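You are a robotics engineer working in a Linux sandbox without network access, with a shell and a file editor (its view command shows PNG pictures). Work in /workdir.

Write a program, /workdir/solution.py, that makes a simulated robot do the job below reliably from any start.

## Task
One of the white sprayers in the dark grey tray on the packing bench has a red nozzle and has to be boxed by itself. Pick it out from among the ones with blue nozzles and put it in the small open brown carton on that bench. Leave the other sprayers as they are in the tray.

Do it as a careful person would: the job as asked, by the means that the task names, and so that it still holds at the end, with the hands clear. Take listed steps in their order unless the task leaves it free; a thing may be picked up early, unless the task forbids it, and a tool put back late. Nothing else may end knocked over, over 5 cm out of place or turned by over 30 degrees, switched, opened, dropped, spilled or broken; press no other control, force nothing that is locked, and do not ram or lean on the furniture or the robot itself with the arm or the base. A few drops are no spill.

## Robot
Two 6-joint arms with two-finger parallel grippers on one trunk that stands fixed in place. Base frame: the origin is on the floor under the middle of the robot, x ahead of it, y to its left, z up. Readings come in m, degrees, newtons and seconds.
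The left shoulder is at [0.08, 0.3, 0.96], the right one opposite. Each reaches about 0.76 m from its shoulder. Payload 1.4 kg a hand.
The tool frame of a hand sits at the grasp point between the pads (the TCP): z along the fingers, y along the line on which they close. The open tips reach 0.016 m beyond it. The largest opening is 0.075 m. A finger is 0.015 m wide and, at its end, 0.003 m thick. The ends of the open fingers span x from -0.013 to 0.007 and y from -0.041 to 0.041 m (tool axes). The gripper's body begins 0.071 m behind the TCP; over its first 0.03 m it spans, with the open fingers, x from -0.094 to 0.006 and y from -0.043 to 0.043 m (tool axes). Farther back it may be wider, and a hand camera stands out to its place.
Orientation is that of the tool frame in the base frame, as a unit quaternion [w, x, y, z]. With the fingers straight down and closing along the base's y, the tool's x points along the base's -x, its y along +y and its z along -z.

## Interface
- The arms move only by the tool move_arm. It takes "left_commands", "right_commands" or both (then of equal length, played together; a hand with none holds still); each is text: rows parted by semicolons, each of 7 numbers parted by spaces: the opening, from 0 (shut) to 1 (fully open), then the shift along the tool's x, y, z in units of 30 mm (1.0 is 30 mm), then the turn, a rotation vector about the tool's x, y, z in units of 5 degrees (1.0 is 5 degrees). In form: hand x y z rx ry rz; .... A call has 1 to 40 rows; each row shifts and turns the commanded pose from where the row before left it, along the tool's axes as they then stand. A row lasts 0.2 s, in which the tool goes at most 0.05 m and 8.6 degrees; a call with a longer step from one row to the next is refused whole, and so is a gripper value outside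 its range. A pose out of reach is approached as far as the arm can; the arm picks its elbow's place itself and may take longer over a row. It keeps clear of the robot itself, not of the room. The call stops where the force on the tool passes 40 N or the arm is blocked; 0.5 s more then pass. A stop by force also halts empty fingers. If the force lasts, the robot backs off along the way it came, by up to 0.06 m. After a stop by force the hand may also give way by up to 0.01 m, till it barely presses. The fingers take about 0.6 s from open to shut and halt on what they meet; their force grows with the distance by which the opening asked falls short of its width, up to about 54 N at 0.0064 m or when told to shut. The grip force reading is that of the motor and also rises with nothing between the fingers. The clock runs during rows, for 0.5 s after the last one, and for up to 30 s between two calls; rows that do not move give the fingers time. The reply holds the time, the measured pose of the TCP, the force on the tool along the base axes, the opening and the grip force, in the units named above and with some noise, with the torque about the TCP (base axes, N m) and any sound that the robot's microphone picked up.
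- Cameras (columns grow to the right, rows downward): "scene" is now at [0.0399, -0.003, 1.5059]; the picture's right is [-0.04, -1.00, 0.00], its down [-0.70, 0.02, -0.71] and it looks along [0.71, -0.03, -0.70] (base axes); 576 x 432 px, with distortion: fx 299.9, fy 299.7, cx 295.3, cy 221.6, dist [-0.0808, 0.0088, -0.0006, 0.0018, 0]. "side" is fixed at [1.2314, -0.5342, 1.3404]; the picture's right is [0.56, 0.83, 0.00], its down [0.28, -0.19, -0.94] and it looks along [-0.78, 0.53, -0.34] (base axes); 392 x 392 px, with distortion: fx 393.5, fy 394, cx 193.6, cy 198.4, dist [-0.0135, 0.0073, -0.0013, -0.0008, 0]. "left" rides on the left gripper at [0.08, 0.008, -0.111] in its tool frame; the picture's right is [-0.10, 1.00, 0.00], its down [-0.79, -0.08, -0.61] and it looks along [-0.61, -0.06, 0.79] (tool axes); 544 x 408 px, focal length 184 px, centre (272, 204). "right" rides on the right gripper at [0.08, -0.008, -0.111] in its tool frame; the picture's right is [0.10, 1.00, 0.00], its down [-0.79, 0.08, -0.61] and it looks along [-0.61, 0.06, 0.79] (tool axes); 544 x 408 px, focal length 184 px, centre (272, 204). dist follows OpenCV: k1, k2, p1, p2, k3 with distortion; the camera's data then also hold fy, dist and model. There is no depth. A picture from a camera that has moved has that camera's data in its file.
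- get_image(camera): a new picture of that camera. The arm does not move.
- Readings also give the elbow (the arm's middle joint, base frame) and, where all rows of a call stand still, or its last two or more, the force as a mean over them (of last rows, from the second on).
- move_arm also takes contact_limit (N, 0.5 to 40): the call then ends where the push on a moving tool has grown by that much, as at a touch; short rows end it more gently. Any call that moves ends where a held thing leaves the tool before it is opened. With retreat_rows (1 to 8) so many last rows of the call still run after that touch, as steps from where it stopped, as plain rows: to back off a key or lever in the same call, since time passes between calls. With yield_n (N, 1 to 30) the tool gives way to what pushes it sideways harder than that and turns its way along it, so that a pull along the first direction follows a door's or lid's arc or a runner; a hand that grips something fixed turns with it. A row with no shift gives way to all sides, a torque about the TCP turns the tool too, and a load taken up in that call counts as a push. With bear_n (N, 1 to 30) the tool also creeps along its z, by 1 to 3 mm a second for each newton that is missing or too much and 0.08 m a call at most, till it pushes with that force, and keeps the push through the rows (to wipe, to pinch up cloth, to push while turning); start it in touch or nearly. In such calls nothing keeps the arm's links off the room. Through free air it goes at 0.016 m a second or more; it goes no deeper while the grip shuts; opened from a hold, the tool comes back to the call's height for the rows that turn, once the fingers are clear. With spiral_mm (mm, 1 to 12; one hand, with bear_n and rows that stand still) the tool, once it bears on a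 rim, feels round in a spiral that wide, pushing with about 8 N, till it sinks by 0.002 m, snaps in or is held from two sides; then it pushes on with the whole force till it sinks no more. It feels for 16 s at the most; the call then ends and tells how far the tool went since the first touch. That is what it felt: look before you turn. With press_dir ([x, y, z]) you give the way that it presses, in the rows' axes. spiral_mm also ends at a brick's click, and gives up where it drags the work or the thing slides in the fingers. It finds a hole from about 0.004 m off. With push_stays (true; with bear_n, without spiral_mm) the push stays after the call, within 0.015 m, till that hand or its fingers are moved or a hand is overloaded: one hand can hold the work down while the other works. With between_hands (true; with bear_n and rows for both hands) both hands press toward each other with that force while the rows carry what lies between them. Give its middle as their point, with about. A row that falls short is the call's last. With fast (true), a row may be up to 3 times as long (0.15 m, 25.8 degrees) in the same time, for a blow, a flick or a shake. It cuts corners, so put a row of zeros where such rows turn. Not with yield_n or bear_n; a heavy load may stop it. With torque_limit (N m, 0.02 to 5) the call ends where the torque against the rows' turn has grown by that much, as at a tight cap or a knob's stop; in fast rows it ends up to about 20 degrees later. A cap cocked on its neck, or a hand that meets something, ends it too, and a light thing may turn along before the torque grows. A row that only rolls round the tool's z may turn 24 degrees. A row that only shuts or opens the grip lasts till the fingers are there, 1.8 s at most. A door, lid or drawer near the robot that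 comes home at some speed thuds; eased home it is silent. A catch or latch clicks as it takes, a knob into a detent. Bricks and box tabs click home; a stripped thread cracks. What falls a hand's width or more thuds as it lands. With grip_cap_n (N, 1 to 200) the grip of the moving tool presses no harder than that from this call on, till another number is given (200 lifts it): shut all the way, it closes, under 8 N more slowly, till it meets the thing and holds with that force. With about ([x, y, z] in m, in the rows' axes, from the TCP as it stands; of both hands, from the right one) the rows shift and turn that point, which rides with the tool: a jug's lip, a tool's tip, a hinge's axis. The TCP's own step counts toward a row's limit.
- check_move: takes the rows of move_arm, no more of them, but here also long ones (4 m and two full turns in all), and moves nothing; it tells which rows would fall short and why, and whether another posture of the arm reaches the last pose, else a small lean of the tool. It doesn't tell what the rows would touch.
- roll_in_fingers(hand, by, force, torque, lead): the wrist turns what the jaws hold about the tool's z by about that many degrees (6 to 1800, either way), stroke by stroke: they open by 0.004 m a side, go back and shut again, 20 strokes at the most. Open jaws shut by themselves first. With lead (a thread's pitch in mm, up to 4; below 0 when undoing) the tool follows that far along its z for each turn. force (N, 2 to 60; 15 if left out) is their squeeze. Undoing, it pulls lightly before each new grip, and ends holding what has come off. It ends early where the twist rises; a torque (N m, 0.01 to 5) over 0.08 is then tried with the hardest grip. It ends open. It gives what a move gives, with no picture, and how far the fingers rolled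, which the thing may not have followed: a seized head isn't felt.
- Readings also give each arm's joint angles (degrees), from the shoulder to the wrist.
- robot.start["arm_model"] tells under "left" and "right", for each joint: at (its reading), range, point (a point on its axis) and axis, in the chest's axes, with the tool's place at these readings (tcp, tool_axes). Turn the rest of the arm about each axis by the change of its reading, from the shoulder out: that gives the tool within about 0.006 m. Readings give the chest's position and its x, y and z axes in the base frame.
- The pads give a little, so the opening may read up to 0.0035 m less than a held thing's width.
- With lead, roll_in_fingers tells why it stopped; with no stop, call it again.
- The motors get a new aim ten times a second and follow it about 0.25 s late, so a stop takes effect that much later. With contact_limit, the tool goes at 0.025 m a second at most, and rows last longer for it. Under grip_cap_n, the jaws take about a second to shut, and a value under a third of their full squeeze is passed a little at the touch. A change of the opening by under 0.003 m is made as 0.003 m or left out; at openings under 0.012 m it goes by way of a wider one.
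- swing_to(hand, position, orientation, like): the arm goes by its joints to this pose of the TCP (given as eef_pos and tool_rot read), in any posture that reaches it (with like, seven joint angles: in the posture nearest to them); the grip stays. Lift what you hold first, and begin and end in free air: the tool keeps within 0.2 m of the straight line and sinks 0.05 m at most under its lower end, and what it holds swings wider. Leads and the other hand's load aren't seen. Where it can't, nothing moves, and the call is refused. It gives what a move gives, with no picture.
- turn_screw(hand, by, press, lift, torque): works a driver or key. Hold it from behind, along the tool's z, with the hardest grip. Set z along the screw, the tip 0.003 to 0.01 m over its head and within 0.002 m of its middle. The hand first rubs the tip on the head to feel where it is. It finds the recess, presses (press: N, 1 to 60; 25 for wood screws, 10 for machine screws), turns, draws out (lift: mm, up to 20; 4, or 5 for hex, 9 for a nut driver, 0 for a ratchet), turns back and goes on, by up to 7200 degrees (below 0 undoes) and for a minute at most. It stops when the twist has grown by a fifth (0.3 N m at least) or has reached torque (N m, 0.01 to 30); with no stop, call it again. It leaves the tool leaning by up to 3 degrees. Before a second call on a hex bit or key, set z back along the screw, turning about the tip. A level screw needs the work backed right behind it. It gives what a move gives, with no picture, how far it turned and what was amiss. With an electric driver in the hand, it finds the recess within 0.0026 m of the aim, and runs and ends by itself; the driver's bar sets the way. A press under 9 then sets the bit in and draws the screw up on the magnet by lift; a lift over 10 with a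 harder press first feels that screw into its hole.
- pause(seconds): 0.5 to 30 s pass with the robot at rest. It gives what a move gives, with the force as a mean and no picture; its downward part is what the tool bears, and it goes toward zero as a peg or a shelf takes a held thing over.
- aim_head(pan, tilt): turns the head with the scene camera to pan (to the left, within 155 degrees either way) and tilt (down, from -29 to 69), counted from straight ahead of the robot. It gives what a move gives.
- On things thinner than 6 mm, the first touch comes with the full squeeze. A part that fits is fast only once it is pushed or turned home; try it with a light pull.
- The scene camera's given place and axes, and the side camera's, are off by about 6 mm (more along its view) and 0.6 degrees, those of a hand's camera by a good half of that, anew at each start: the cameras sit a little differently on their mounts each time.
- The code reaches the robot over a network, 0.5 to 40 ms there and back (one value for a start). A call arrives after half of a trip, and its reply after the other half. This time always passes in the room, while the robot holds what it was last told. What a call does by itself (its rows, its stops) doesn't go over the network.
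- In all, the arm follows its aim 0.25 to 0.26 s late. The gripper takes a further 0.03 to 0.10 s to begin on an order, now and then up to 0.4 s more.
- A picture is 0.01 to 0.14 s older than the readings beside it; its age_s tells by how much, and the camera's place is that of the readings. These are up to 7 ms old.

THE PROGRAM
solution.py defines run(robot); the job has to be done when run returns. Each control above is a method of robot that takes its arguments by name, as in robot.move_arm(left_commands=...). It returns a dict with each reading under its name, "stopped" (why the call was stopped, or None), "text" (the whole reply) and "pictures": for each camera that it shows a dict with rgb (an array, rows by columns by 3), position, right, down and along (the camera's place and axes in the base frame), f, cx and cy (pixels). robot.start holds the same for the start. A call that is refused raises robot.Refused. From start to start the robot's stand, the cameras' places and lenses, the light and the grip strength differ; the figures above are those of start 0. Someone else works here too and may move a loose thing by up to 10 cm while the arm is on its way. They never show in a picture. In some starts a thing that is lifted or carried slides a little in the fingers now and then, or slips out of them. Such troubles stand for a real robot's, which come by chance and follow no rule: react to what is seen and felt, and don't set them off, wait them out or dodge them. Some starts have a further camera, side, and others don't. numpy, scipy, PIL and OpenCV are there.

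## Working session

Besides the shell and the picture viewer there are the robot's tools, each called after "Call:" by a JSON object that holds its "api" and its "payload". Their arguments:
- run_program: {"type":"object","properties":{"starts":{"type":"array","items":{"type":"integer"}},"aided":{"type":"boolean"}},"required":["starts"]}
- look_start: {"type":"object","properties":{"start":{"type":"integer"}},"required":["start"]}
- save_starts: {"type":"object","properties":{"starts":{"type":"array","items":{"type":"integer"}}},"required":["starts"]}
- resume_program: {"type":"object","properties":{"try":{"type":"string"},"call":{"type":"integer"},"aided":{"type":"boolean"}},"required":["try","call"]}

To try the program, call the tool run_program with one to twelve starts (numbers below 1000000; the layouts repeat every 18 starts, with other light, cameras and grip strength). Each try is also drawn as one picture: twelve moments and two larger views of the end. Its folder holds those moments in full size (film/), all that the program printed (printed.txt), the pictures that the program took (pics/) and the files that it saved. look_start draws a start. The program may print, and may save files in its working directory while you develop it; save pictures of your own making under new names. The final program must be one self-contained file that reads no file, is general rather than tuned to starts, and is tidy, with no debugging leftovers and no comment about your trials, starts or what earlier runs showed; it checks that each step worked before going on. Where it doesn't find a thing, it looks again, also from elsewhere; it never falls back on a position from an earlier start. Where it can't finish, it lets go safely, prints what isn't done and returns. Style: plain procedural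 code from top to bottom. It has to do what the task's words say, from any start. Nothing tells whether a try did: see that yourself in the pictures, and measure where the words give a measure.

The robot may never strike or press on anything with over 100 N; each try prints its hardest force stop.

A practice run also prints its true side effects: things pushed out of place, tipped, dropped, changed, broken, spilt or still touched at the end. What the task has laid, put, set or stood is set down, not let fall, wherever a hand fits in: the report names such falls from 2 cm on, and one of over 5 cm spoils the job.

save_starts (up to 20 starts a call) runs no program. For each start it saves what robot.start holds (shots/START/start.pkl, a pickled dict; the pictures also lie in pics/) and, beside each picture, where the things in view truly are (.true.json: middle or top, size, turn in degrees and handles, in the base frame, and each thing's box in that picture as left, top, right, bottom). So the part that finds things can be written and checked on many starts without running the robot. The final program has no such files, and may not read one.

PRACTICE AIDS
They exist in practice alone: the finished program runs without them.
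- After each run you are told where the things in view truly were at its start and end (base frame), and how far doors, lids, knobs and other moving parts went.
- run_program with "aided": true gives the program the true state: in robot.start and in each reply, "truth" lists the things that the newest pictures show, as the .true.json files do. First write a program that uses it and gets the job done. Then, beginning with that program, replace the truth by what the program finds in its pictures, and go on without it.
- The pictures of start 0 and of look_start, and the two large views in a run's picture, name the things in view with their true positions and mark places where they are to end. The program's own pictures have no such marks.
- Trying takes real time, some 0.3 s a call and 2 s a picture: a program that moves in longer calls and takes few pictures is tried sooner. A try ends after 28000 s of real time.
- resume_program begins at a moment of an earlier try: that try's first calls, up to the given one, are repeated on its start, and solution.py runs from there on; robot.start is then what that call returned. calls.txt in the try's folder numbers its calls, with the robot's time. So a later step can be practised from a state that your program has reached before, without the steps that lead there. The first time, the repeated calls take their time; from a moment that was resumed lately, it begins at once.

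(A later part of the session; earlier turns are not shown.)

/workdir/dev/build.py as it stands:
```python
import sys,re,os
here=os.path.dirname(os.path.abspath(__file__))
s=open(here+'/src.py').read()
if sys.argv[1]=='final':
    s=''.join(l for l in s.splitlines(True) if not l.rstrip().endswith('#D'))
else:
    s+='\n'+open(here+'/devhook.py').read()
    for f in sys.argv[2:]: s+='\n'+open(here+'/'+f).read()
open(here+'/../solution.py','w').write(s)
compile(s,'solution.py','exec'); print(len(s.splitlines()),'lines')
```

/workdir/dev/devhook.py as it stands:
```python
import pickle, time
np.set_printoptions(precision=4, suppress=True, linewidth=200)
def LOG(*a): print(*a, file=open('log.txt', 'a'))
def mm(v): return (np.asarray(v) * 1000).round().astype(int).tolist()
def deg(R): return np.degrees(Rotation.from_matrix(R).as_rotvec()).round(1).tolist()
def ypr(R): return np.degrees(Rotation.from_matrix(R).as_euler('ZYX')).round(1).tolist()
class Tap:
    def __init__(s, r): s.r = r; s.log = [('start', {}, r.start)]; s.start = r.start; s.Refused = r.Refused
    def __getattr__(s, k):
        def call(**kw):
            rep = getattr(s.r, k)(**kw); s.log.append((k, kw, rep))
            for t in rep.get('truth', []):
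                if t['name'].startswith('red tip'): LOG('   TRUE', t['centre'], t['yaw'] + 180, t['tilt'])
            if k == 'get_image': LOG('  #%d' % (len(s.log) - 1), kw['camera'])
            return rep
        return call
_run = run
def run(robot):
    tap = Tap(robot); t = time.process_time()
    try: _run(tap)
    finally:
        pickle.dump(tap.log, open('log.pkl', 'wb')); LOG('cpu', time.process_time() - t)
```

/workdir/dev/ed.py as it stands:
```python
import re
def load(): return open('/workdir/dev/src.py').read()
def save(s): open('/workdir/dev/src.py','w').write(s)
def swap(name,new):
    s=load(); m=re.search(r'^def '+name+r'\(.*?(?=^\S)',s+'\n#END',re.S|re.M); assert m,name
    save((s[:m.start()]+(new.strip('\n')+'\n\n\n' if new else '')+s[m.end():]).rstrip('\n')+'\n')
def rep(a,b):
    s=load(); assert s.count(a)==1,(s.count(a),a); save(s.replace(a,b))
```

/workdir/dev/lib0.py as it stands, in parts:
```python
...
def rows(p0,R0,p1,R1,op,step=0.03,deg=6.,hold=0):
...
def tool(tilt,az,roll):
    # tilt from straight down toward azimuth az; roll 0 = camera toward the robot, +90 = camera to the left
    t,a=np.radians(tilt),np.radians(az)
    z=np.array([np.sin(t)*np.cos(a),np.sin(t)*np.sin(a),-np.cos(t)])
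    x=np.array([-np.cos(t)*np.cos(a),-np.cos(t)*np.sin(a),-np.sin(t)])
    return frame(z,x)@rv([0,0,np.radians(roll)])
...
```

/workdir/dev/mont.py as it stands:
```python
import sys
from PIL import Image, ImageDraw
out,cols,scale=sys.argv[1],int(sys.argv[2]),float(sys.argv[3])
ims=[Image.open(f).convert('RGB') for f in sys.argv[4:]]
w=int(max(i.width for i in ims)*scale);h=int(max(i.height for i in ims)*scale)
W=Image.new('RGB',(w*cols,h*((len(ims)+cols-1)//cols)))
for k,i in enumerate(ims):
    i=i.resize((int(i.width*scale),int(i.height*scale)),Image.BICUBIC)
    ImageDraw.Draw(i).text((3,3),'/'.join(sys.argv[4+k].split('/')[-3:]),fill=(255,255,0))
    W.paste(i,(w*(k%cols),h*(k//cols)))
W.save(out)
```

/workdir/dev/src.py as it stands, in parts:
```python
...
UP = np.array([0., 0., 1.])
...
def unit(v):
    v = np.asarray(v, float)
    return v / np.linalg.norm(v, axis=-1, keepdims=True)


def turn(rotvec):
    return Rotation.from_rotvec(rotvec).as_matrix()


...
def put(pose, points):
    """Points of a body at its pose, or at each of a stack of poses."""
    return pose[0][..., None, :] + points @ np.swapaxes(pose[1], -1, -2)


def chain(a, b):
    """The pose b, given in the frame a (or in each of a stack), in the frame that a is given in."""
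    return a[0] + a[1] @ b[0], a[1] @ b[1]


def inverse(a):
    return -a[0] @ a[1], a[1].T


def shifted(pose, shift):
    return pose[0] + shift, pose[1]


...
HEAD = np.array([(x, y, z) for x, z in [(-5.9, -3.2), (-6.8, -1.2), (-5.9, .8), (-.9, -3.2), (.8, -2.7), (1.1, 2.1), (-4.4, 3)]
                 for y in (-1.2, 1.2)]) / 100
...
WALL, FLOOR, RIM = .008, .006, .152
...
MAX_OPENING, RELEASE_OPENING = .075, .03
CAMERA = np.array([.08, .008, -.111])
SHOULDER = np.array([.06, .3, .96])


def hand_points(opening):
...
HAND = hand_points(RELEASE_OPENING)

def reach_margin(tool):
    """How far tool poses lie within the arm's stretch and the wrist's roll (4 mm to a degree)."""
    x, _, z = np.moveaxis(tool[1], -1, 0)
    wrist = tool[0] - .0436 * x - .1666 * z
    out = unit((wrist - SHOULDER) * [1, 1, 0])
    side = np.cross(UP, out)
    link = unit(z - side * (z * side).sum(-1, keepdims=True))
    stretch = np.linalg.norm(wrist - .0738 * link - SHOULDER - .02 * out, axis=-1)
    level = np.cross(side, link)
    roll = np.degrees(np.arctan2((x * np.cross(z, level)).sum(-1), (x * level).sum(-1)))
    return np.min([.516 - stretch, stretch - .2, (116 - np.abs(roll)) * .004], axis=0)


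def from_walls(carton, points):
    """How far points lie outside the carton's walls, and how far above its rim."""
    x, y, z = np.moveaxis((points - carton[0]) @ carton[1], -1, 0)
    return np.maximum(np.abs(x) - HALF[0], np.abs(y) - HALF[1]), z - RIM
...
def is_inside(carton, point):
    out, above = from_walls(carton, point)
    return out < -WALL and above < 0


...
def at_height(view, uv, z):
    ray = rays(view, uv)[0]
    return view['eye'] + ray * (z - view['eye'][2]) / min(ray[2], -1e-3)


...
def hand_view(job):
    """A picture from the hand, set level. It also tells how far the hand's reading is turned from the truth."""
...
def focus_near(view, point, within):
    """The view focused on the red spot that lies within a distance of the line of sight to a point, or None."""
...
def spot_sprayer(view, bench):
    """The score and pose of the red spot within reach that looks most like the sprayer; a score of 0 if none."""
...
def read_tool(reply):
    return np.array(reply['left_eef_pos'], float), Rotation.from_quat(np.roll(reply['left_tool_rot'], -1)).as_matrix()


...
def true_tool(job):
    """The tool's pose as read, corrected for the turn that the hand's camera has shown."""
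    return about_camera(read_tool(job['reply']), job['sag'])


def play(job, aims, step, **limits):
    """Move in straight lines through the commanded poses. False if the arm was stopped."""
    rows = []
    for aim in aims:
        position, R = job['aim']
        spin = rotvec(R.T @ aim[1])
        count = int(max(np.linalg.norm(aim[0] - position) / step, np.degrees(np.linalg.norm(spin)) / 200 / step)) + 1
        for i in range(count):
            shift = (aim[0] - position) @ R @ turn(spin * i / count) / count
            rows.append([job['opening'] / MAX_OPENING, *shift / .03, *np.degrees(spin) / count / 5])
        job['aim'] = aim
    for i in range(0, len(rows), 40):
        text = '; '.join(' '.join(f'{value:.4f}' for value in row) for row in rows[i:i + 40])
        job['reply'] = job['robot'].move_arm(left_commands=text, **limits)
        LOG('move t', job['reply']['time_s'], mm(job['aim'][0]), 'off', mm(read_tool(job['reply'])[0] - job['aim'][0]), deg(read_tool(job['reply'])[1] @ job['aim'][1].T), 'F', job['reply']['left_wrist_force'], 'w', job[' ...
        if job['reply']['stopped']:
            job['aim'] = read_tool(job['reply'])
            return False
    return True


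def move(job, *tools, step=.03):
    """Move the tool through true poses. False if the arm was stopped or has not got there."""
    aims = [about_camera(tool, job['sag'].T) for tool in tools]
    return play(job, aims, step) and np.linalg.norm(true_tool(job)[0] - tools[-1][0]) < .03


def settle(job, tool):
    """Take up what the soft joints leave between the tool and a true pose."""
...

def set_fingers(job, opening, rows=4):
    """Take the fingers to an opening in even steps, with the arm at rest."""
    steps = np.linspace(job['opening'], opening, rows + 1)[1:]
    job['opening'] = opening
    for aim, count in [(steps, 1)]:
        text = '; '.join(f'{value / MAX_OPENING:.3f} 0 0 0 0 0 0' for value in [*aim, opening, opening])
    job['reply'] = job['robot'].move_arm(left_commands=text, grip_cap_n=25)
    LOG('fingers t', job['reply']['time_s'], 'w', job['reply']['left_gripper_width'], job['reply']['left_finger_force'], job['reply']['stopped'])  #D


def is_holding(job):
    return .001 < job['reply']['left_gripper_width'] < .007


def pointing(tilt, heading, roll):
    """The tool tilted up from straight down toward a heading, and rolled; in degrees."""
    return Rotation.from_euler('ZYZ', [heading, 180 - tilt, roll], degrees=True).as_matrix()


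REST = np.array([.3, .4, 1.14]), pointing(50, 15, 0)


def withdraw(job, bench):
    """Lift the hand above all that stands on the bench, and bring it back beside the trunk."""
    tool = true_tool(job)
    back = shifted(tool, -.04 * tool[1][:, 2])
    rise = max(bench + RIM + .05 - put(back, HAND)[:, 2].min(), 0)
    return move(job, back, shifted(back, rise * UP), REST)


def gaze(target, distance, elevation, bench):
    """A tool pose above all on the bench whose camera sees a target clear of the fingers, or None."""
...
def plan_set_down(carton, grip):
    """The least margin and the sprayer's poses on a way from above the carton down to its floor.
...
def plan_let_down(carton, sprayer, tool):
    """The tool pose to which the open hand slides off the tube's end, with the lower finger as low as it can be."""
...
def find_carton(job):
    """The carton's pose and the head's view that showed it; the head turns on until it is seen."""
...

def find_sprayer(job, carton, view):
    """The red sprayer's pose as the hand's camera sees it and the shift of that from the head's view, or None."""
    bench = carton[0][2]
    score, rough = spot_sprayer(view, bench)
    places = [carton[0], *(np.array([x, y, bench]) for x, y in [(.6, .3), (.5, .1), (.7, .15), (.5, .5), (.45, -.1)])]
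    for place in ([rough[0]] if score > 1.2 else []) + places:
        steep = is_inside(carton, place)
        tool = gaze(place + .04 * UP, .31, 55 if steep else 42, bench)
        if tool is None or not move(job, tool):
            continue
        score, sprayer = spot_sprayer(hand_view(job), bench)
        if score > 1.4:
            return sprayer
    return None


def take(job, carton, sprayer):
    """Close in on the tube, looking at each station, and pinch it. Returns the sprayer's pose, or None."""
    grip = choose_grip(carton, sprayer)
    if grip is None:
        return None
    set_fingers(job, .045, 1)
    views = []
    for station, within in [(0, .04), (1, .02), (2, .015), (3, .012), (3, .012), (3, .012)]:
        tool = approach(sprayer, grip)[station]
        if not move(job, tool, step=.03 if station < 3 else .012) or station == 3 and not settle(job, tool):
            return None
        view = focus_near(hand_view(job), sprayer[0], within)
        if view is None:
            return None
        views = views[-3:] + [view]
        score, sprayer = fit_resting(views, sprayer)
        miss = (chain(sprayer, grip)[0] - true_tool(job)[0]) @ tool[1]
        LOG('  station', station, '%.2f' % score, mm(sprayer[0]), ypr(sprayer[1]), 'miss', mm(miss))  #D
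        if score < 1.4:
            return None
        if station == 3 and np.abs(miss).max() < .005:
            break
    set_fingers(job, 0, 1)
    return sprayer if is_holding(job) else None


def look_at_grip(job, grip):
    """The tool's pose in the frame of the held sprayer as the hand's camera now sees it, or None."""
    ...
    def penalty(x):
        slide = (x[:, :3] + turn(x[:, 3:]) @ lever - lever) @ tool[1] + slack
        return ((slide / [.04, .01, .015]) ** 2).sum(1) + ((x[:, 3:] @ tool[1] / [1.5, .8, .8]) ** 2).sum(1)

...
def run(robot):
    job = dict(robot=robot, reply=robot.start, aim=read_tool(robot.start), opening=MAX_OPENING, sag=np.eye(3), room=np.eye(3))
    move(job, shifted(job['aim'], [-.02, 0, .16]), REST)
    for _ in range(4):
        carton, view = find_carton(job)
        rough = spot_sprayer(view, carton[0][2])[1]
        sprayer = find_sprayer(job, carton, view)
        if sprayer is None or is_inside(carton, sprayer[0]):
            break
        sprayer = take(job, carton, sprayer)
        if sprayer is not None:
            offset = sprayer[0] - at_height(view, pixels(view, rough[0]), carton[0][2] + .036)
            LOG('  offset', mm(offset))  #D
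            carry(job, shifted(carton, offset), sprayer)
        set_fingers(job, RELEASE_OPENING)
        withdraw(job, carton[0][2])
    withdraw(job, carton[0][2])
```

```bash
cd /workdir; python3 - <<'E'
import pickle,numpy as np
L=pickle.load(open('runs/006_start7/log.pkl','rb'))
m=L[0][2]['arm_model']['left']
for k in m: print(k,m[k])
print([k for k in L[1][2]])
print({k:v for k,v in L[1][2].items() if 'reach' in k or 'allow' in k})
for l in L[1:]:
    if l[0]=='move_arm': print(l[2]['left_joint angles'],[x for x in l[2]['text'].splitlines() if 'reach' in x or 'short' in x])
E
```

```text
at [-0.29, 7.95, 0.0, 118.29, 53.52, 89.65, -0.23]
range [[-148.0, 173.0], [-88.0, 118.0], [0.0, 0.0], [2.0, 175.0], [-88.0, 88.0], [2.0, 178.0], [-118.0, 118.0]]
point [[0.06, 0.3, -0.0409], [0.08, 0.3001, 0.0], [0.08, 0.3001, 0.0], [0.1165, 0.3003, 0.2615], [0.3496, 0.3014, 0.165], [0.3894, 0.3017, 0.0912], [0.35, 0.3012, 0.0557]]
axis [[0.0, 0.0, -1.0], [-0.005, 1.0, 0.0], [0.0, 0.0, 0.0], [-0.005, 1.0, 0.0], [-0.005, 1.0, 0.0], [1.0, 0.005, 0.0043], [-0.0043, 0.0061, 1.0]]
slides [False, False, False, False, False, False, False]
tcp [0.3066, 0.3004, -0.0754]
tool_axes [[-1.0, -0.0009, -0.0043], [-0.0009, 1.0, -0.0061], [0.0043, -0.0061, -1.0]]
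['stopped', 'text', 'time_s', 'left_eef_pos', 'left_tool_rot', 'left_wrist_force', 'left_moment', 'left_gripper_width', 'left_finger_force', 'left_joint angles', 'left_elbow', 'left hand out of reach, approached as far as the arm can', 'right_eef_pos', 'right_tool_rot', 'right_wrist_force', 'right_moment', 'right_gripper_width', 'right_finger_force', 'right_joint angles', 'right_elbow', "left joints allow a turn about the tool's z of", 'chest position', 'chest axes', 'head pan, tilt', 'truth', 'pictures']
{'left hand out of reach, approached as far as the arm can': 'row 6 (row 6: joint 4 at its end (1 is at the shoulder); short by 0.009 m and 0.0 degrees)', "left joints allow a turn about the tool's z of": [80.0, -80.0]}
[-0.5, 1.2, 0.0, 91.8, 87.5, 89.6, -0.3] ['left hand out of reach, approached as far as the arm can: row 6 (row 6: joint 4 at its end (1 is at the shoulder); short by 0.009 m and 0.0 degrees)']
[24.2, 23.9, 0.0, 82.4, 78.4, 72.3, 7.6] []
[62.1, 58.8, 0.0, 22.7, 68.5, 66.7, -47.1] ["left hand out of reach, approached as far as the arm can: row 18 (row 18: the arm can't take that pose from this posture; short by 0.007 m and 2.0 degrees)"]
[17.3, 21.7, 0.0, 102.0, 64.8, 77.7, 12.3] []
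[37.9, 14.9, 0.0, 91.6, 71.1, 61.8, 18.0] []
[37.8, 34.4, 0.0, 80.5, 62.4, 69.2, 1.6] []
[-8.2, 9.3, 0.0, 110.2, 73.9, 98.4, 6.4] []
[54.4, 33.4, 0.0, 56.9, 69.8, 52.1, 24.5] []
[54.6, 36.1, 0.0, 50.8, 84.1, 14.2, 37.8] ['left hand out of reach, approached as far as the arm can: row 13 (row 13: joint 4 at its end (1 is at the shoulder); short by 0.031 m and 5.0 degrees)']
```

```bash
cd /workdir/dev
cat > p1.py <<'E'
from ed import *
swap('reach_margin','''
def reach_margin(tool):
    """How far tool poses lie within the arm's stretch and the wrist's bend and roll (4 mm to a degree)."""
    x, _, z = np.moveaxis(tool[1], -1, 0)
    wrist = tool[0] - .0436 * x - .1666 * z
    out = unit((wrist - SHOULDER) * [1, 1, 0])
    side = np.cross(UP, out)
    link = unit(z - side * dot(z, side)[..., None])
    span = wrist - .0738 * link - SHOULDER - .02 * out
    stretch = np.linalg.norm(span, axis=-1)
    forearm = np.arccos(np.clip((stretch ** 2 + FOREARM ** 2 - UPPER_ARM ** 2) / (2 * stretch * FOREARM), -1, 1)) + .24
    bend = np.degrees(np.arctan2(dot(np.cross(span, link), side), dot(span, link)) - forearm)
    level = np.cross(side, link)
    roll = np.degrees(np.arctan2(dot(x, np.cross(z, level)), dot(x, level)))
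    return np.min([UPPER_ARM + FOREARM - stretch, stretch - .15, (87 - abs(bend)) * .004, (117 - abs(roll)) * .004], axis=0)
''')
rep("SHOULDER = np.array([.06, .3, .96])\n","SHOULDER = np.array([.06, .3, .96])\nUPPER_ARM, FOREARM = .264, .252\n")
rep("def turn(rotvec):","def dot(a, b):\n    return (a * b).sum(-1)\n\n\ndef turn(rotvec):")
rep("""        if job['reply']['stopped']:
""","""        if job['reply']['stopped'] or 'out of reach' in job['reply']['text']:
""")
rep("""if job['reply']['stopped'] else '')  #D""","""if job['reply']['stopped'] or 'out of reach' in job['reply']['text'] else '', 'reach', mm(min(MARG)))  #D""")
rep("""    rows = []
    for aim in aims:""","""    rows = []
    MARG = []  #D
    for aim in aims:""")
rep("""            rows.append([job['opening']""","""            MARG.append(reach_margin((position + (aim[0] - position) * (i + 1) / count, R @ turn(spin * (i + 1) / count))))  #D
            rows.append([job['opening']""")
rep("shifted(job['aim'], [-.02, 0, .16])","shifted(job['aim'], [-.01, 0, .08])")
E
python3 p1.py; python3 build.py dev; python3 - <<'E'
exec(open('../solution.py').read().replace("    return np.min([UPPER_ARM","    print(np.round([bend,roll],1),end=' ')\n    return np.min([UPPER_ARM"))
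L=pickle.load(open('../runs/006_start7/log.pkl','rb'))
for l in L:
    if l[0]=='move_arm': print(reach_margin(read_tool(l[2])).round(3),l[2]['left_joint angles'])
print(reach_margin(REST))
E
```

```text
757 lines
[87.6  0.3] -0.002 [-0.5, 1.2, 0.0, 91.8, 87.5, 89.6, -0.3]
[78.5 -7.6] 0.034 [24.2, 23.9, 0.0, 82.4, 78.4, 72.3, 7.6]
[68.2 47.1] 0.002 [62.1, 58.8, 0.0, 22.7, 68.5, 66.7, -47.1]
[ 64.8 -12.3] 0.089 [17.3, 21.7, 0.0, 102.0, 64.8, 77.7, 12.3]
[ 71. -18.] 0.064 [37.9, 14.9, 0.0, 91.6, 71.1, 61.8, 18.0]
[62.4 -1.6] 0.085 [37.8, 34.4, 0.0, 80.5, 62.4, 69.2, 1.6]
[73.9 -6.4] 0.052 [-8.2, 9.3, 0.0, 110.2, 73.9, 98.4, 6.4]
[ 69.9 -24.5] 0.036 [54.4, 33.4, 0.0, 56.9, 69.8, 52.1, 24.5]
[ 84.  -37.9] 0.012 [54.6, 36.1, 0.0, 50.8, 84.1, 14.2, 37.8]
[59.7  8. ] 0.10912821156047371
```

Call:
{"api": "run_program", "payload": {"starts": [5,7], "aided": true}}

```text
start 5: the program ran to its end; ended at 62 s after 35 calls; force stops 0; side effects: none; picture: runs/007_start5/film.png
truly, at the start (base frame, m): red tipped sprayer middle [0.571, 0.208, 0.954], turned -88.0 degrees; small carton near flap middle [0.504, -0.16, 0.974], turned to 158.0 degrees (shut -90.0, open 158.0); sprayer trigger middle [0.574, 0.292, 0.921], turned to -0.0 degrees (shut 0.0, open 20.0); trigger sprayer middle [0.575, 0.321, 0.954], turned -92.0 degrees; trigger sprayer middle [0.575, 0.434, 0.954], turned -92.0 degrees; sprayer trigger middle [0.574, 0.405, 0.921], turned to -0.0 degrees (shut 0.0, open 20.0); sprayer trigger middle [0.572, 0.179, 0.921], turned to -0.0 degrees (shut 0.0, open 20.0); grey lane tray middle [0.64, 0.28, 0.894], turned -90.0 degrees; sprayer trigger middle [0.64, 0.292, 0.921], turned to -0.0 degrees (shut 0.0, open 20.0); trigger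 sprayer middle [0.639, 0.321, 0.954], turned -89.0 degrees; trigger sprayer middle [0.639, 0.434, 0.954], turned -89.0 degrees; sprayer trigger middle [0.64, 0.405, 0.921], turned to -0.0 degrees (shut 0.0, open 20.0); sprayer trigger middle [0.64, 0.179, 0.921], turned to -0.0 degrees (shut 0.0, open 20.0); small carton right flap middle [0.66, -0.351, 0.969], turned to 158.0 degrees (shut -90.0, open 158.0); trigger sprayer middle [0.639, 0.208, 0.954], turned -89.0 degrees; small open carton middle [0.66, -0.16, 0.955], turned -90.0 degrees
truly, at the end (base frame, m): red tipped sprayer middle [0.609, -0.115, 0.956], turned -103.0 degrees; small carton near flap middle [0.504, -0.16, 0.974], turned to 158.0 degrees (shut -90.0, open 158.0); sprayer trigger middle [0.602, -0.143, 0.923], turned to -0.0 degrees (shut 0.0, open 20.0); sprayer trigger middle [0.574, 0.405, 0.921], turned to -0.0 degrees (shut 0.0, open 20.0); trigger sprayer middle [0.575, 0.434, 0.954], turned -92.0 degrees; small carton right flap middle [0.66, -0.351, 0.969], turned to 158.0 degrees (shut -90.0, open 158.0); sprayer trigger middle [0.574, 0.292, 0.921], turned to -0.0 degrees (shut 0.0, open 20.0); small open carton middle [0.66, -0.16, 0.955], turned -90.0 degrees; trigger sprayer middle [0.575, 0.321, 0.954], turned -92.0 degrees; sprayer trigger middle [0.64, 0.405, 0.921], turned to -0.0 degrees (shut 0.0, open 20.0); trigger sprayer middle [0.639, 0.434, 0.954], turned -89.0 degrees; sprayer trigger middle [0.64, 0.292, 0.921], turned to -0.0 degrees (shut 0.0, open 20.0); trigger sprayer middle [0.639, 0.321, 0.954], turned -89.0 degrees
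truly, parts that move: small carton near flap turns from -90 (shut) to 158 (open) degrees: 158 at the start, 158 to 158 on the way, 158 at the end; sprayer trigger turns from 0 (shut) to 20 (open) degrees: -0 at the start, -0 to -0 on the way, -0 at the end; sprayer trigger turns from 0 (shut) to 20 (open) degrees: -0 at the start, -0 to -0 on the way, -0 at the end; sprayer trigger turns from 0 (shut) to 20 (open) degrees: -0 at the start, -0 to -0 on the way, -0 at the end; sprayer trigger turns from 0 (shut) to 20 (open) degrees: -0 at the start, -0 to -0 on the way, -0 at the end; sprayer trigger turns from 0 (shut) to 20 (open) degrees: -0 at the start, -0 to -0 on the way, -0 at the end; sprayer trigger turns from 0 (shut) to 20 (open) degrees: -0 at the start, -0 to -0 on the way, -0 at the end; small carton right flap turns from -90 (shut) to 158 (open) degrees: 158 at the start, 158 to 158 on the way, 158 at the end

start 7: the program ran to its end; ended at 61 s after 36 calls; force stops 0; side effects: none; picture: runs/007_start7/film.png
truly, at the start (base frame, m): red tipped sprayer middle [0.521, 0.258, 0.954], turned -88.0 degrees; trigger sprayer middle [0.525, 0.371, 0.954], turned -92.0 degrees; sprayer trigger middle [0.524, 0.342, 0.921], turned to -0.0 degrees (shut 0.0, open 20.0); sprayer trigger middle [0.522, 0.229, 0.921], turned to -0.0 degrees (shut 0.0, open 20.0); trigger sprayer middle [0.525, 0.484, 0.954], turned -92.0 degrees; small carton near flap middle [0.454, -0.11, 0.974], turned to 158.0 degrees (shut -90.0, open 158.0); sprayer trigger middle [0.524, 0.455, 0.921], turned to -0.0 degrees (shut 0.0, open 20.0); grey lane tray middle [0.59, 0.33, 0.894], turned -90.0 degrees; trigger sprayer middle [0.589, 0.371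, 0.954], turned -89.0 degrees; sprayer trigger middle [0.59, 0.342, 0.921], turned to -0.0 degrees (shut 0.0, open 20.0); sprayer trigger middle [0.59, 0.229, 0.921], turned to -0.0 degrees (shut 0.0, open 20.0); trigger sprayer middle [0.589, 0.258, 0.954], turned -89.0 degrees; trigger sprayer middle [0.589, 0.484, 0.954], turned -89.0 degrees; small carton right flap middle [0.61, -0.301, 0.969], turned to 158.0 degrees (shut -90.0, open 158.0); sprayer trigger middle [0.59, 0.455, 0.921], turned to -0.0 degrees (shut 0.0, open 20.0); trigger sprayer middle [0.658, 0.371, 0.954], turned -91.0 degrees
truly, at the end (base frame, m): red tipped sprayer middle [0.576, -0.156, 0.956], turned -110.0 degrees; small open carton top [0.61, -0.11, 0.886], turned -90.0 degrees; small carton near flap middle [0.454, -0.11, 0.974], turned to 158.0 degrees (shut -90.0, open 158.0); sprayer trigger middle [0.567, -0.182, 0.923], turned to -0.0 degrees (shut 0.0, open 20.0); sprayer trigger middle [0.524, 0.342, 0.921], turned to -0.0 degrees (shut 0.0, open 20.0); sprayer trigger middle [0.524, 0.455, 0.921], turned to -0.0 degrees (shut 0.0, open 20.0); small carton right flap middle [0.61, -0.301, 0.969], turned to 158.0 degrees (shut -90.0, open 158.0); trigger sprayer middle [0.525, 0.484, 0.954], turned -92.0 degrees; trigger sprayer middle [0.525, 0.371, 0.954], turned -92.0 degrees; small open carton middle [0.61, -0.11, 0.955], turned -90.0 degrees; sprayer trigger middle [0.59, 0.342, 0.921], turned to -0.0 degrees (shut 0.0, open 20.0); sprayer trigger middle [0.59, 0.455, 0.921], turned to -0.0 degrees (shut 0.0, open 20.0); trigger sprayer middle [0.589, 0.484, 0.954], turned -89.0 degrees; trigger sprayer middle [0.589, 0.371, 0.954], turned -89.0 degrees; grey lane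 tray middle [0.59, 0.33, 0.894], turned -90.0 degrees; sprayer trigger middle [0.59, 0.229, 0.921], turned to -0.0 degrees (shut 0.0, open 20.0)
truly, parts that move: sprayer trigger turns from 0 (shut) to 20 (open) degrees: -0 at the start, -0 to -0 on the way, -0 at the end; sprayer trigger turns from 0 (shut) to 20 (open) degrees: -0 at the start, -0 to -0 on the way, -0 at the end; small carton near flap turns from -90 (shut) to 158 (open) degrees: 158 at the start, 158 to 158 on the way, 158 at the end; sprayer trigger turns from 0 (shut) to 20 (open) degrees: -0 at the start, -0 to -0 on the way, -0 at the end; sprayer trigger turns from 0 (shut) to 20 (open) degrees: -0 at the start, -0 to -0 on the way, -0 at the end; sprayer trigger turns from 0 (shut) to 20 (open) degrees: -0 at the start, -0 to -0 on the way, -0 at the end; small carton right flap turns from -90 (shut) to 158 (open) degrees: 158 at the start, 158 to 158 on the way, 158 at the end; sprayer trigger turns from 0 (shut) to 20 (open) degrees: -0 at the start, -0 to -0 on the way, -0 at the end
```

```bash
cd /workdir; grep -v "square\|gaps" runs/007_start5/log.txt | uniq | awk '/TRUE/{if($0==last)next; last=$0} {print}' | cut -c1-200; python3 dev/mont.py v/m.png 4 .8 runs/007_start5/pics/0[0-9][1-9]_left.png runs/007_start5/pics/0[1-9]0_left.png
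```

```text
   TRUE [0.571, 0.208, 0.954] 92.0 0
move t 3.0 [300, 400, 1140] off [-2, 1, -5] [-0.1, 1.0, 0.2] F [-0.4, -2.1, -3.3] w 0.0751 0.0  reach 57
  #3 scene
  carton 0.61 [659, -173, 880] -1.6
  search [('1.98', [570, 170, 913], [90.6, -0.1, -0.7]), ('1.98', [570, 170, 913], [90.6, -0.1, -0.7]), ('1.77', [591, 177, 895], [112.1, -0.4, 89.5])]
move t 8.5 [473, 187, 1126] off [-3, 4, 1] [-0.1, -0.3, 0.4] F [-7.5, 2.3, -8.9] w 0.0751 0.0  reach 41
  #5 left
  search [('2.09', [578, 182, 912], [91.1, -0.3, -0.2]), ('2.08', [578, 182, 912], [91.2, -0.5, -0.4]), ('1.73', [603, 176, 898], [68.2, 2.5, 89.6])]
  plan [-81, 6] [87. 16.] [7, 27] [  4. -12. -13.] 22 [26, 16, 20]
  grip 70 30
fingers t 12.7 w 0.0439 0.1 None
move t 16.1 [504, 228, 1155] off [2, 1, -4] [0.5, 0.6, 0.1] F [7.3, 0.1, 4.8] w 0.0439 0.1  reach 42
  #8 left
  station 0 2.18 [581, 178, 906] [91.3, -0.4, -0.4] miss [-60, 120, 106]
move t 17.8 [530, 263, 1066] off [-3, -1, 5] [0.2, 0.0, 0.1] F [0.4, 0.2, 0.9] w 0.0439 0.0  reach 129
  #10 left
  station 1 2.16 [582, 177, 904] [91.2, -1.0, -0.7] miss [-24, 48, 69]
move t 19.2 [546, 283, 1018] off [-1, 1, 6] [0.4, -0.0, 0.3] F [0.1, -0.7, 2.4] w 0.0439 0.1  reach 167
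  #12 left
  station 2 2.12 [583, 177, 904] [91.3, -1.0, -0.7] miss [1, 5, 44]
move t 21.2 [580, 268, 1001] off [-4, 0, -1] [0.0, 0.6, -0.3] F [-5.5, -0.7, 0.0] w 0.0439 0.0  reach 154
move t 22.0 [583, 268, 1002] off [-3, 1, 0] [0.1, 0.3, -0.3] F [-4.1, -0.6, -0.7] w 0.0439 0.1  reach 151
  #15 left
  station 3 2.06 [581, 177, 905] [90.9, -0.8, -0.8] miss [1, 0, 0]
   TRUE [0.572, 0.206, 0.956] 92.0 1
fingers t 26.4 w 0.0029 24.3 None
  offset [14, 7, -11]
   TRUE [0.57, 0.206, 1.005] 93.0 2
move t 27.9 [581, 269, 1062] off [-1, 0, -10] [-0.1, 1.2, 0.0] F [1.2, -0.3, -2.0] w 0.0029 24.8  reach 122
  #18 left
  in hand 1.79 [580, 173, 955] [92.0, -0.9, -0.0] pinch [6, -1, -2] turned [-0.4, -0.3, 1.0]
  plan [-81, 6] [89. 16.] [5, 26] [  3. -12. -13.] 22 [28, 17, 20]
   TRUE [0.574, -0.106, 1.144] 91.0 10
move t 32.4 [578, -43, 1195] off [-2, 3, 0] [0.6, 0.3, -0.3] F [-9.3, 6.1, -6.7] w 0.0029 24.9  reach 29
  #20 left
  in hand 2.01 [594, -135, 1091] [93.1, -3.7, -11.1] pinch [10, 0, -2] turned [1.0, -0.3, 2.7]
  plan [-67, 8] [89. 13.] [-21, 4] [  3. -11. -12.] 22 [31, 18, 20]
   TRUE [0.592, -0.129, 1.013] 87.0 9
move t 35.7 [606, -73, 1069] off [-1, 2, 4] [0.2, -0.2, 0.3] F [2.4, -1.9, 2.1] w 0.0029 24.4  reach 22
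   TRUE [0.597, -0.133, 0.977] 86.0 11
move t 37.0 [615, -79, 1037] off [-1, 2, 2] [0.1, 0.2, 0.2] F [0.9, -0.6, 0.6] w 0.0029 24.9  reach 15
  #23 left
  #24 scene
   TRUE [0.598, -0.128, 0.968] 83.0 9
fingers t 39.1 w 0.0295 0.0 None
  #26 left
  let down 25 [-2. -7. -2.] [12, 65]
   TRUE [0.609, -0.115, 0.956] 77.0 0
move t 41.4 [615, -16, 1050] off [1, -1, -7] [0.6, 0.9, 0.3] F [3.1, -3.1, 1.1] w 0.0295 0.1  reach 21
  #28 left
fingers t 43.4 w 0.0295 0.0 None
move t 48.1 [300, 401, 1139] off [2, 4, 4] [0.3, -0.6, 0.2] F [2.4, -1.2, 1.6] w 0.0295 0.1  reach 58
  #32 scene
  carton 0.61 [659, -173, 880] -1.6
move t 55.0 [500, -181, 1107] off [-1, 4, 7] [-0.6, -0.5, 0.5] F [-8.5, 9.2, -5.1] w 0.0295 0.0  reach 11
  #34 left
  search [('1.71', [609, -146, 916], [76.5, -0.2, -0.7]), ('1.42', [612, -144, 914], [-164.2, 0.1, -0.4]), ('1.42', [611, -144, 914], [-164.1, 0.0, -0.4])]
move t 62.0 [300, 401, 1141] off [1, 3, -2] [0.3, -0.0, 0.4] F [0.3, -1.1, -3.2] w 0.0295 0.1  reach 20
cpu 9.593268581
```

View /workdir/v/m.png

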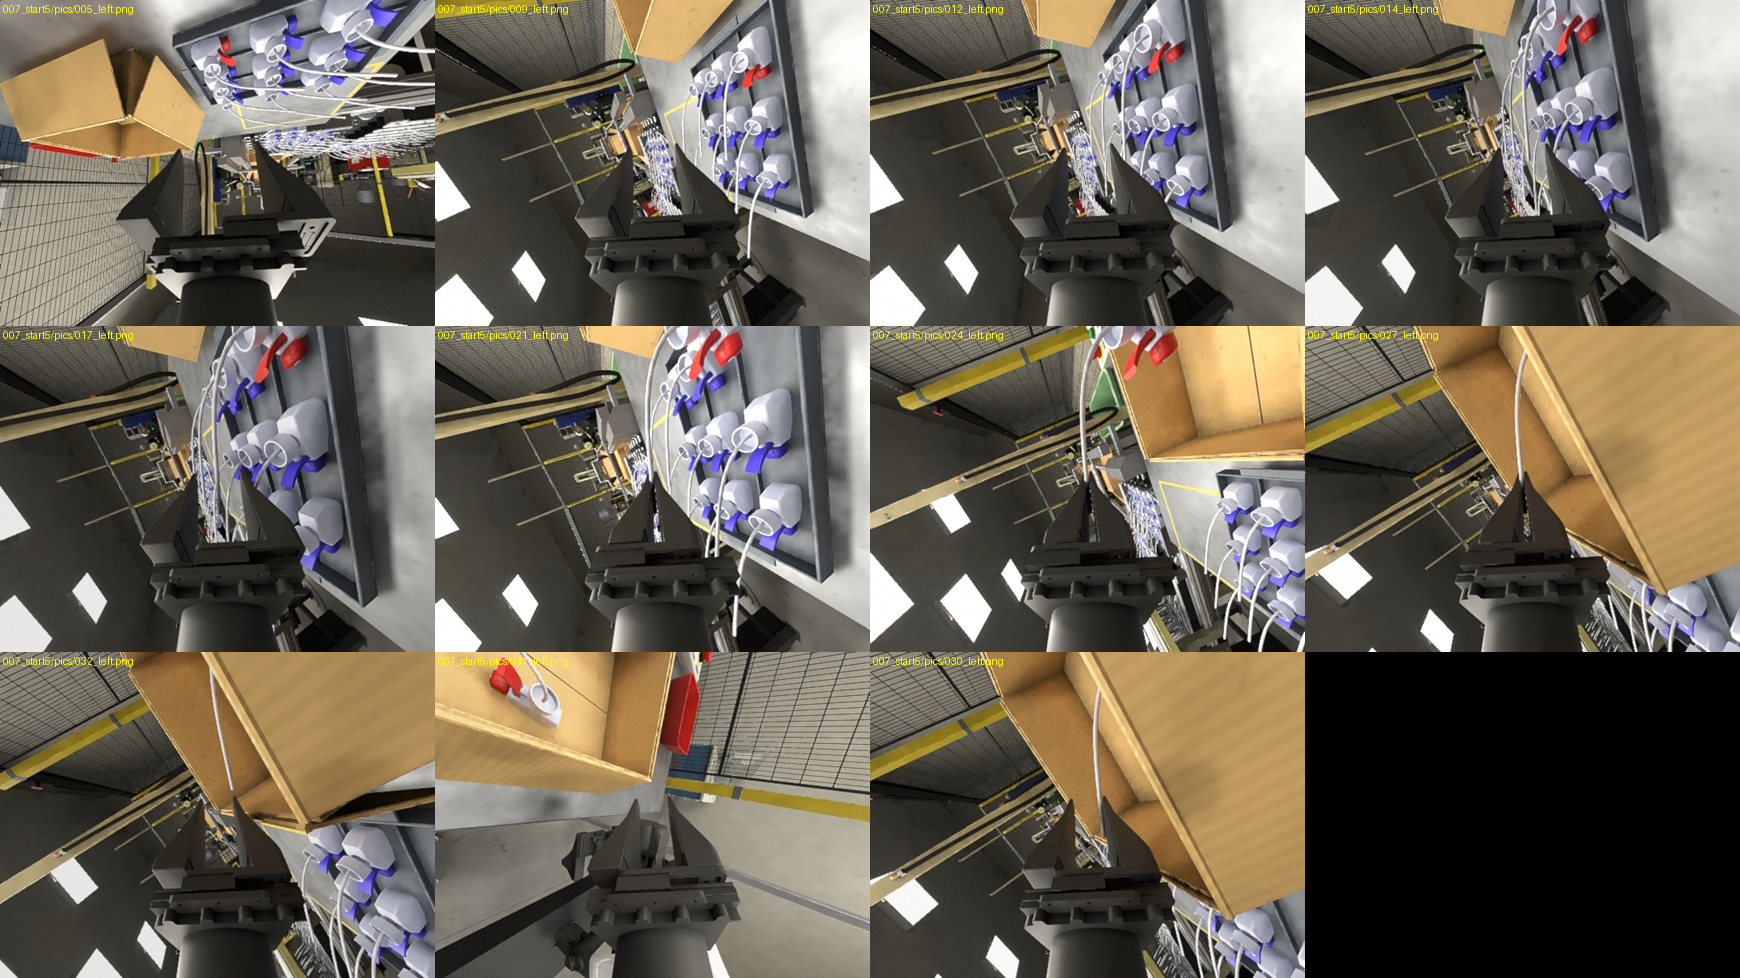

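```bash
cd /workdir/dev
cat > p1.py <<'E'
from ed import *
swap('set_fingers','''
def set_fingers(job, opening, steps=1):
    """Take the fingers to an opening in even steps, with the arm at rest."""
    openings = [*np.linspace(job['opening'], opening, steps + 1)[1:], opening, opening]
    text = '; '.join(f'{value / MAX_OPENING:.3f} 0 0 0 0 0 0' for value in openings)
    job['reply'], job['opening'] = job['robot'].move_arm(left_commands=text, grip_cap_n=25), opening
    LOG('fingers t', job['reply']['time_s'], 'w', job['reply']['left_gripper_width'], job['reply']['left_finger_force'], job['reply']['stopped'])  #D
''')
swap('is_holding','''
def is_holding(job):
    return job['opening'] == 0 and .001 < job['reply']['left_gripper_width'] < .007
''')
swap('withdraw','''
def rise(job, bench, points):
    """The tool's pose straight above where it is, with these points of it clear of all on the bench."""
    tool = true_tool(job)
    return shifted(tool, max(bench + RIM + .04 - put(tool, points)[:, 2].min(), 0) * UP)


def withdraw(job, bench):
    """Back the empty hand off, lift it above all that stands on the bench and bring it beside the trunk."""
    tool, high = true_tool(job), rise(job, bench, HAND)
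    back = -.05 * tool[1][:, 2] * (high[0][2] > tool[0][2])
    return move(job, shifted(tool, back), shifted(high, back * [1, 1, 0]), REST) or move(job, rise(job, bench, HAND), REST)
''')
swap('find_sprayer','''
def find_sprayer(job, carton, view, expected):
    """The red sprayer's pose as the hand's camera sees it, or None.

    The hand looks where the head's view shows it, then where it is expected, then all over the bench."""
    bench = carton[0][2]
    score, rough = spot_sprayer(view, bench)
    places = [rough[0]] if score > 1.2 else []
    places += expected + [carton[0]] + [np.array([x, y, bench]) for x, y in LOOKOUTS]
    for place in places:
        tool = gaze(place + .04 * UP, .31, 55 if is_inside(carton, place) else 42, bench)
        if tool and move(job, tool):
            score, sprayer = spot_sprayer(hand_view(job), bench)
            if score > 1.4:
                return sprayer
    return None
''')
rep("REST = np.array([.3, .4, 1.14]), pointing(50, 15, 0)\n","REST = np.array([.3, .4, 1.14]), pointing(50, 15, 0)\nLOOKOUTS = [(.6, .3), (.5, .1), (.7, .15), (.5, .5), (.45, -.1)]\n")
rep("set_fingers(job, .045, 1)","set_fingers(job, .045)")
rep("set_fingers(job, 0, 1)","set_fingers(job, 0)")
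rep("slide / [.04, .01, .015]","slide / [.025, .01, .015]")
swap('carry','''
def let_go(job, carton, sprayer, tool):
    """Open the fingers slowly on a sprayer that has touched down, and slide them off its tube."""
    set_fingers(job, RELEASE_OPENING, steps=4)
    return move(job, plan_let_down(carton, sprayer, tool), step=.008)


def carry(job, carton, sprayer):
    """Lift the pinched sprayer and stand it in the carton; if that can't be done, set it back where it was."""
    bench = carton[0][2]
    grip = chain(inverse(sprayer), true_tool(job))
    if move(job, shifted(true_tool(job), .06 * UP), step=.015):
        grip = look_at_grip(job, grip) or grip
    for _ in range(3):
        if not is_holding(job):
            return
        way = plan_set_down(carton, grip)[1]
        if not move(job, rise(job, bench, put(inverse(grip), HEAD)), chain(way[0], grip)):
            continue
        grip = look_at_grip(job, grip) or grip
        margin, way = plan_set_down(carton, grip)
        tools = [chain(pose, grip) for pose in way]
        if (margin > .005 and is_holding(job) and move(job, *tools[:-1], step=.02)
                and move(job, tools[-1], step=.01) and settle(job, tools[-1])):
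            let_go(job, carton, way[-1], tools[-1])
            return
    if is_holding(job):
        tool = chain(sprayer, grip)
        move(job, rise(job, bench, put(inverse(grip), HEAD)), shifted(tool, (RIM + .04) * UP))
        move(job, tool, step=.015)
''')
swap('run','''
def box_sprayer(job):
    """Look, and box the sprayer, till it is seen in the carton. Returns what is left undone, or None."""
    expected = []
    for tries_left in range(6, -1, -1):
        carton, view = find_carton(job)
        if carton is None:
            return 'the carton was not found'
        bench = carton[0][2]
        sprayer = find_sprayer(job, carton, view, expected)
        if sprayer is None or is_inside(carton, sprayer[0]) or not tries_left:
            break
        sprayer = take(job, carton, sprayer)
        if sprayer is not None:
            rough = focus_near(view, sprayer[0], .04)
            offset = sprayer[0] - at_height(view, rough['spot'].mean(0), bench + .036) if rough else 0
            LOG('  offset', mm(offset))  #D
            carry(job, shifted(carton, offset), sprayer)
        if job['opening'] == 0:
            set_fingers(job, .045, steps=4)
        withdraw(job, bench)
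    withdraw(job, bench)
    if sprayer is None:
        return 'the red sprayer was not found'
    return None if is_inside(carton, sprayer[0]) else 'the red sprayer could not be brought into the carton'


def run(robot):
    job = dict(robot=robot, reply=robot.start, aim=read_tool(robot.start), opening=MAX_OPENING, sag=np.eye(3), room=np.eye(3))
    move(job, shifted(job['aim'], [-.01, 0, .08]), REST)
    undone = box_sprayer(job)
    print(f'Not done: {undone}.' if undone else 'The red sprayer is in the carton.')
''')
E
python3 p1.py; python3 build.py dev
cat > sm.py <<'E'
import sys,glob,re
for d in sorted(glob.glob('/workdir/runs/%s_start*'%sys.argv[1]),key=lambda d:int(d.split('start')[-1])):
    L=open(d+'/log.txt').read().splitlines()
    st=[l.split() for l in L if l.startswith('  station')]
    g=lambda k:[l.strip() for l in L if k in l]
    print(d.split('/')[-1],'st',' '.join(s[1]+':'+s[2] for s in st),'| miss',g('miss')[-1].split('miss')[1] if st else '', '| w',[l.split()[4] for l in g('fingers') if float(l.split()[4])<.02],'| hand',[(l.split()[2],l.split('pinch')[1]) for l in g('in hand')],'| off',[l[7:] for l in g('offset')],'| final',g('search')[-1][9:16] if g('search') else '',g('cpu'),[l[l.index('STOP'):][:60] for l in g('STOP')],open(d+'/printed.txt').read().strip()[-60:])
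E
```

```text
779 lines
```

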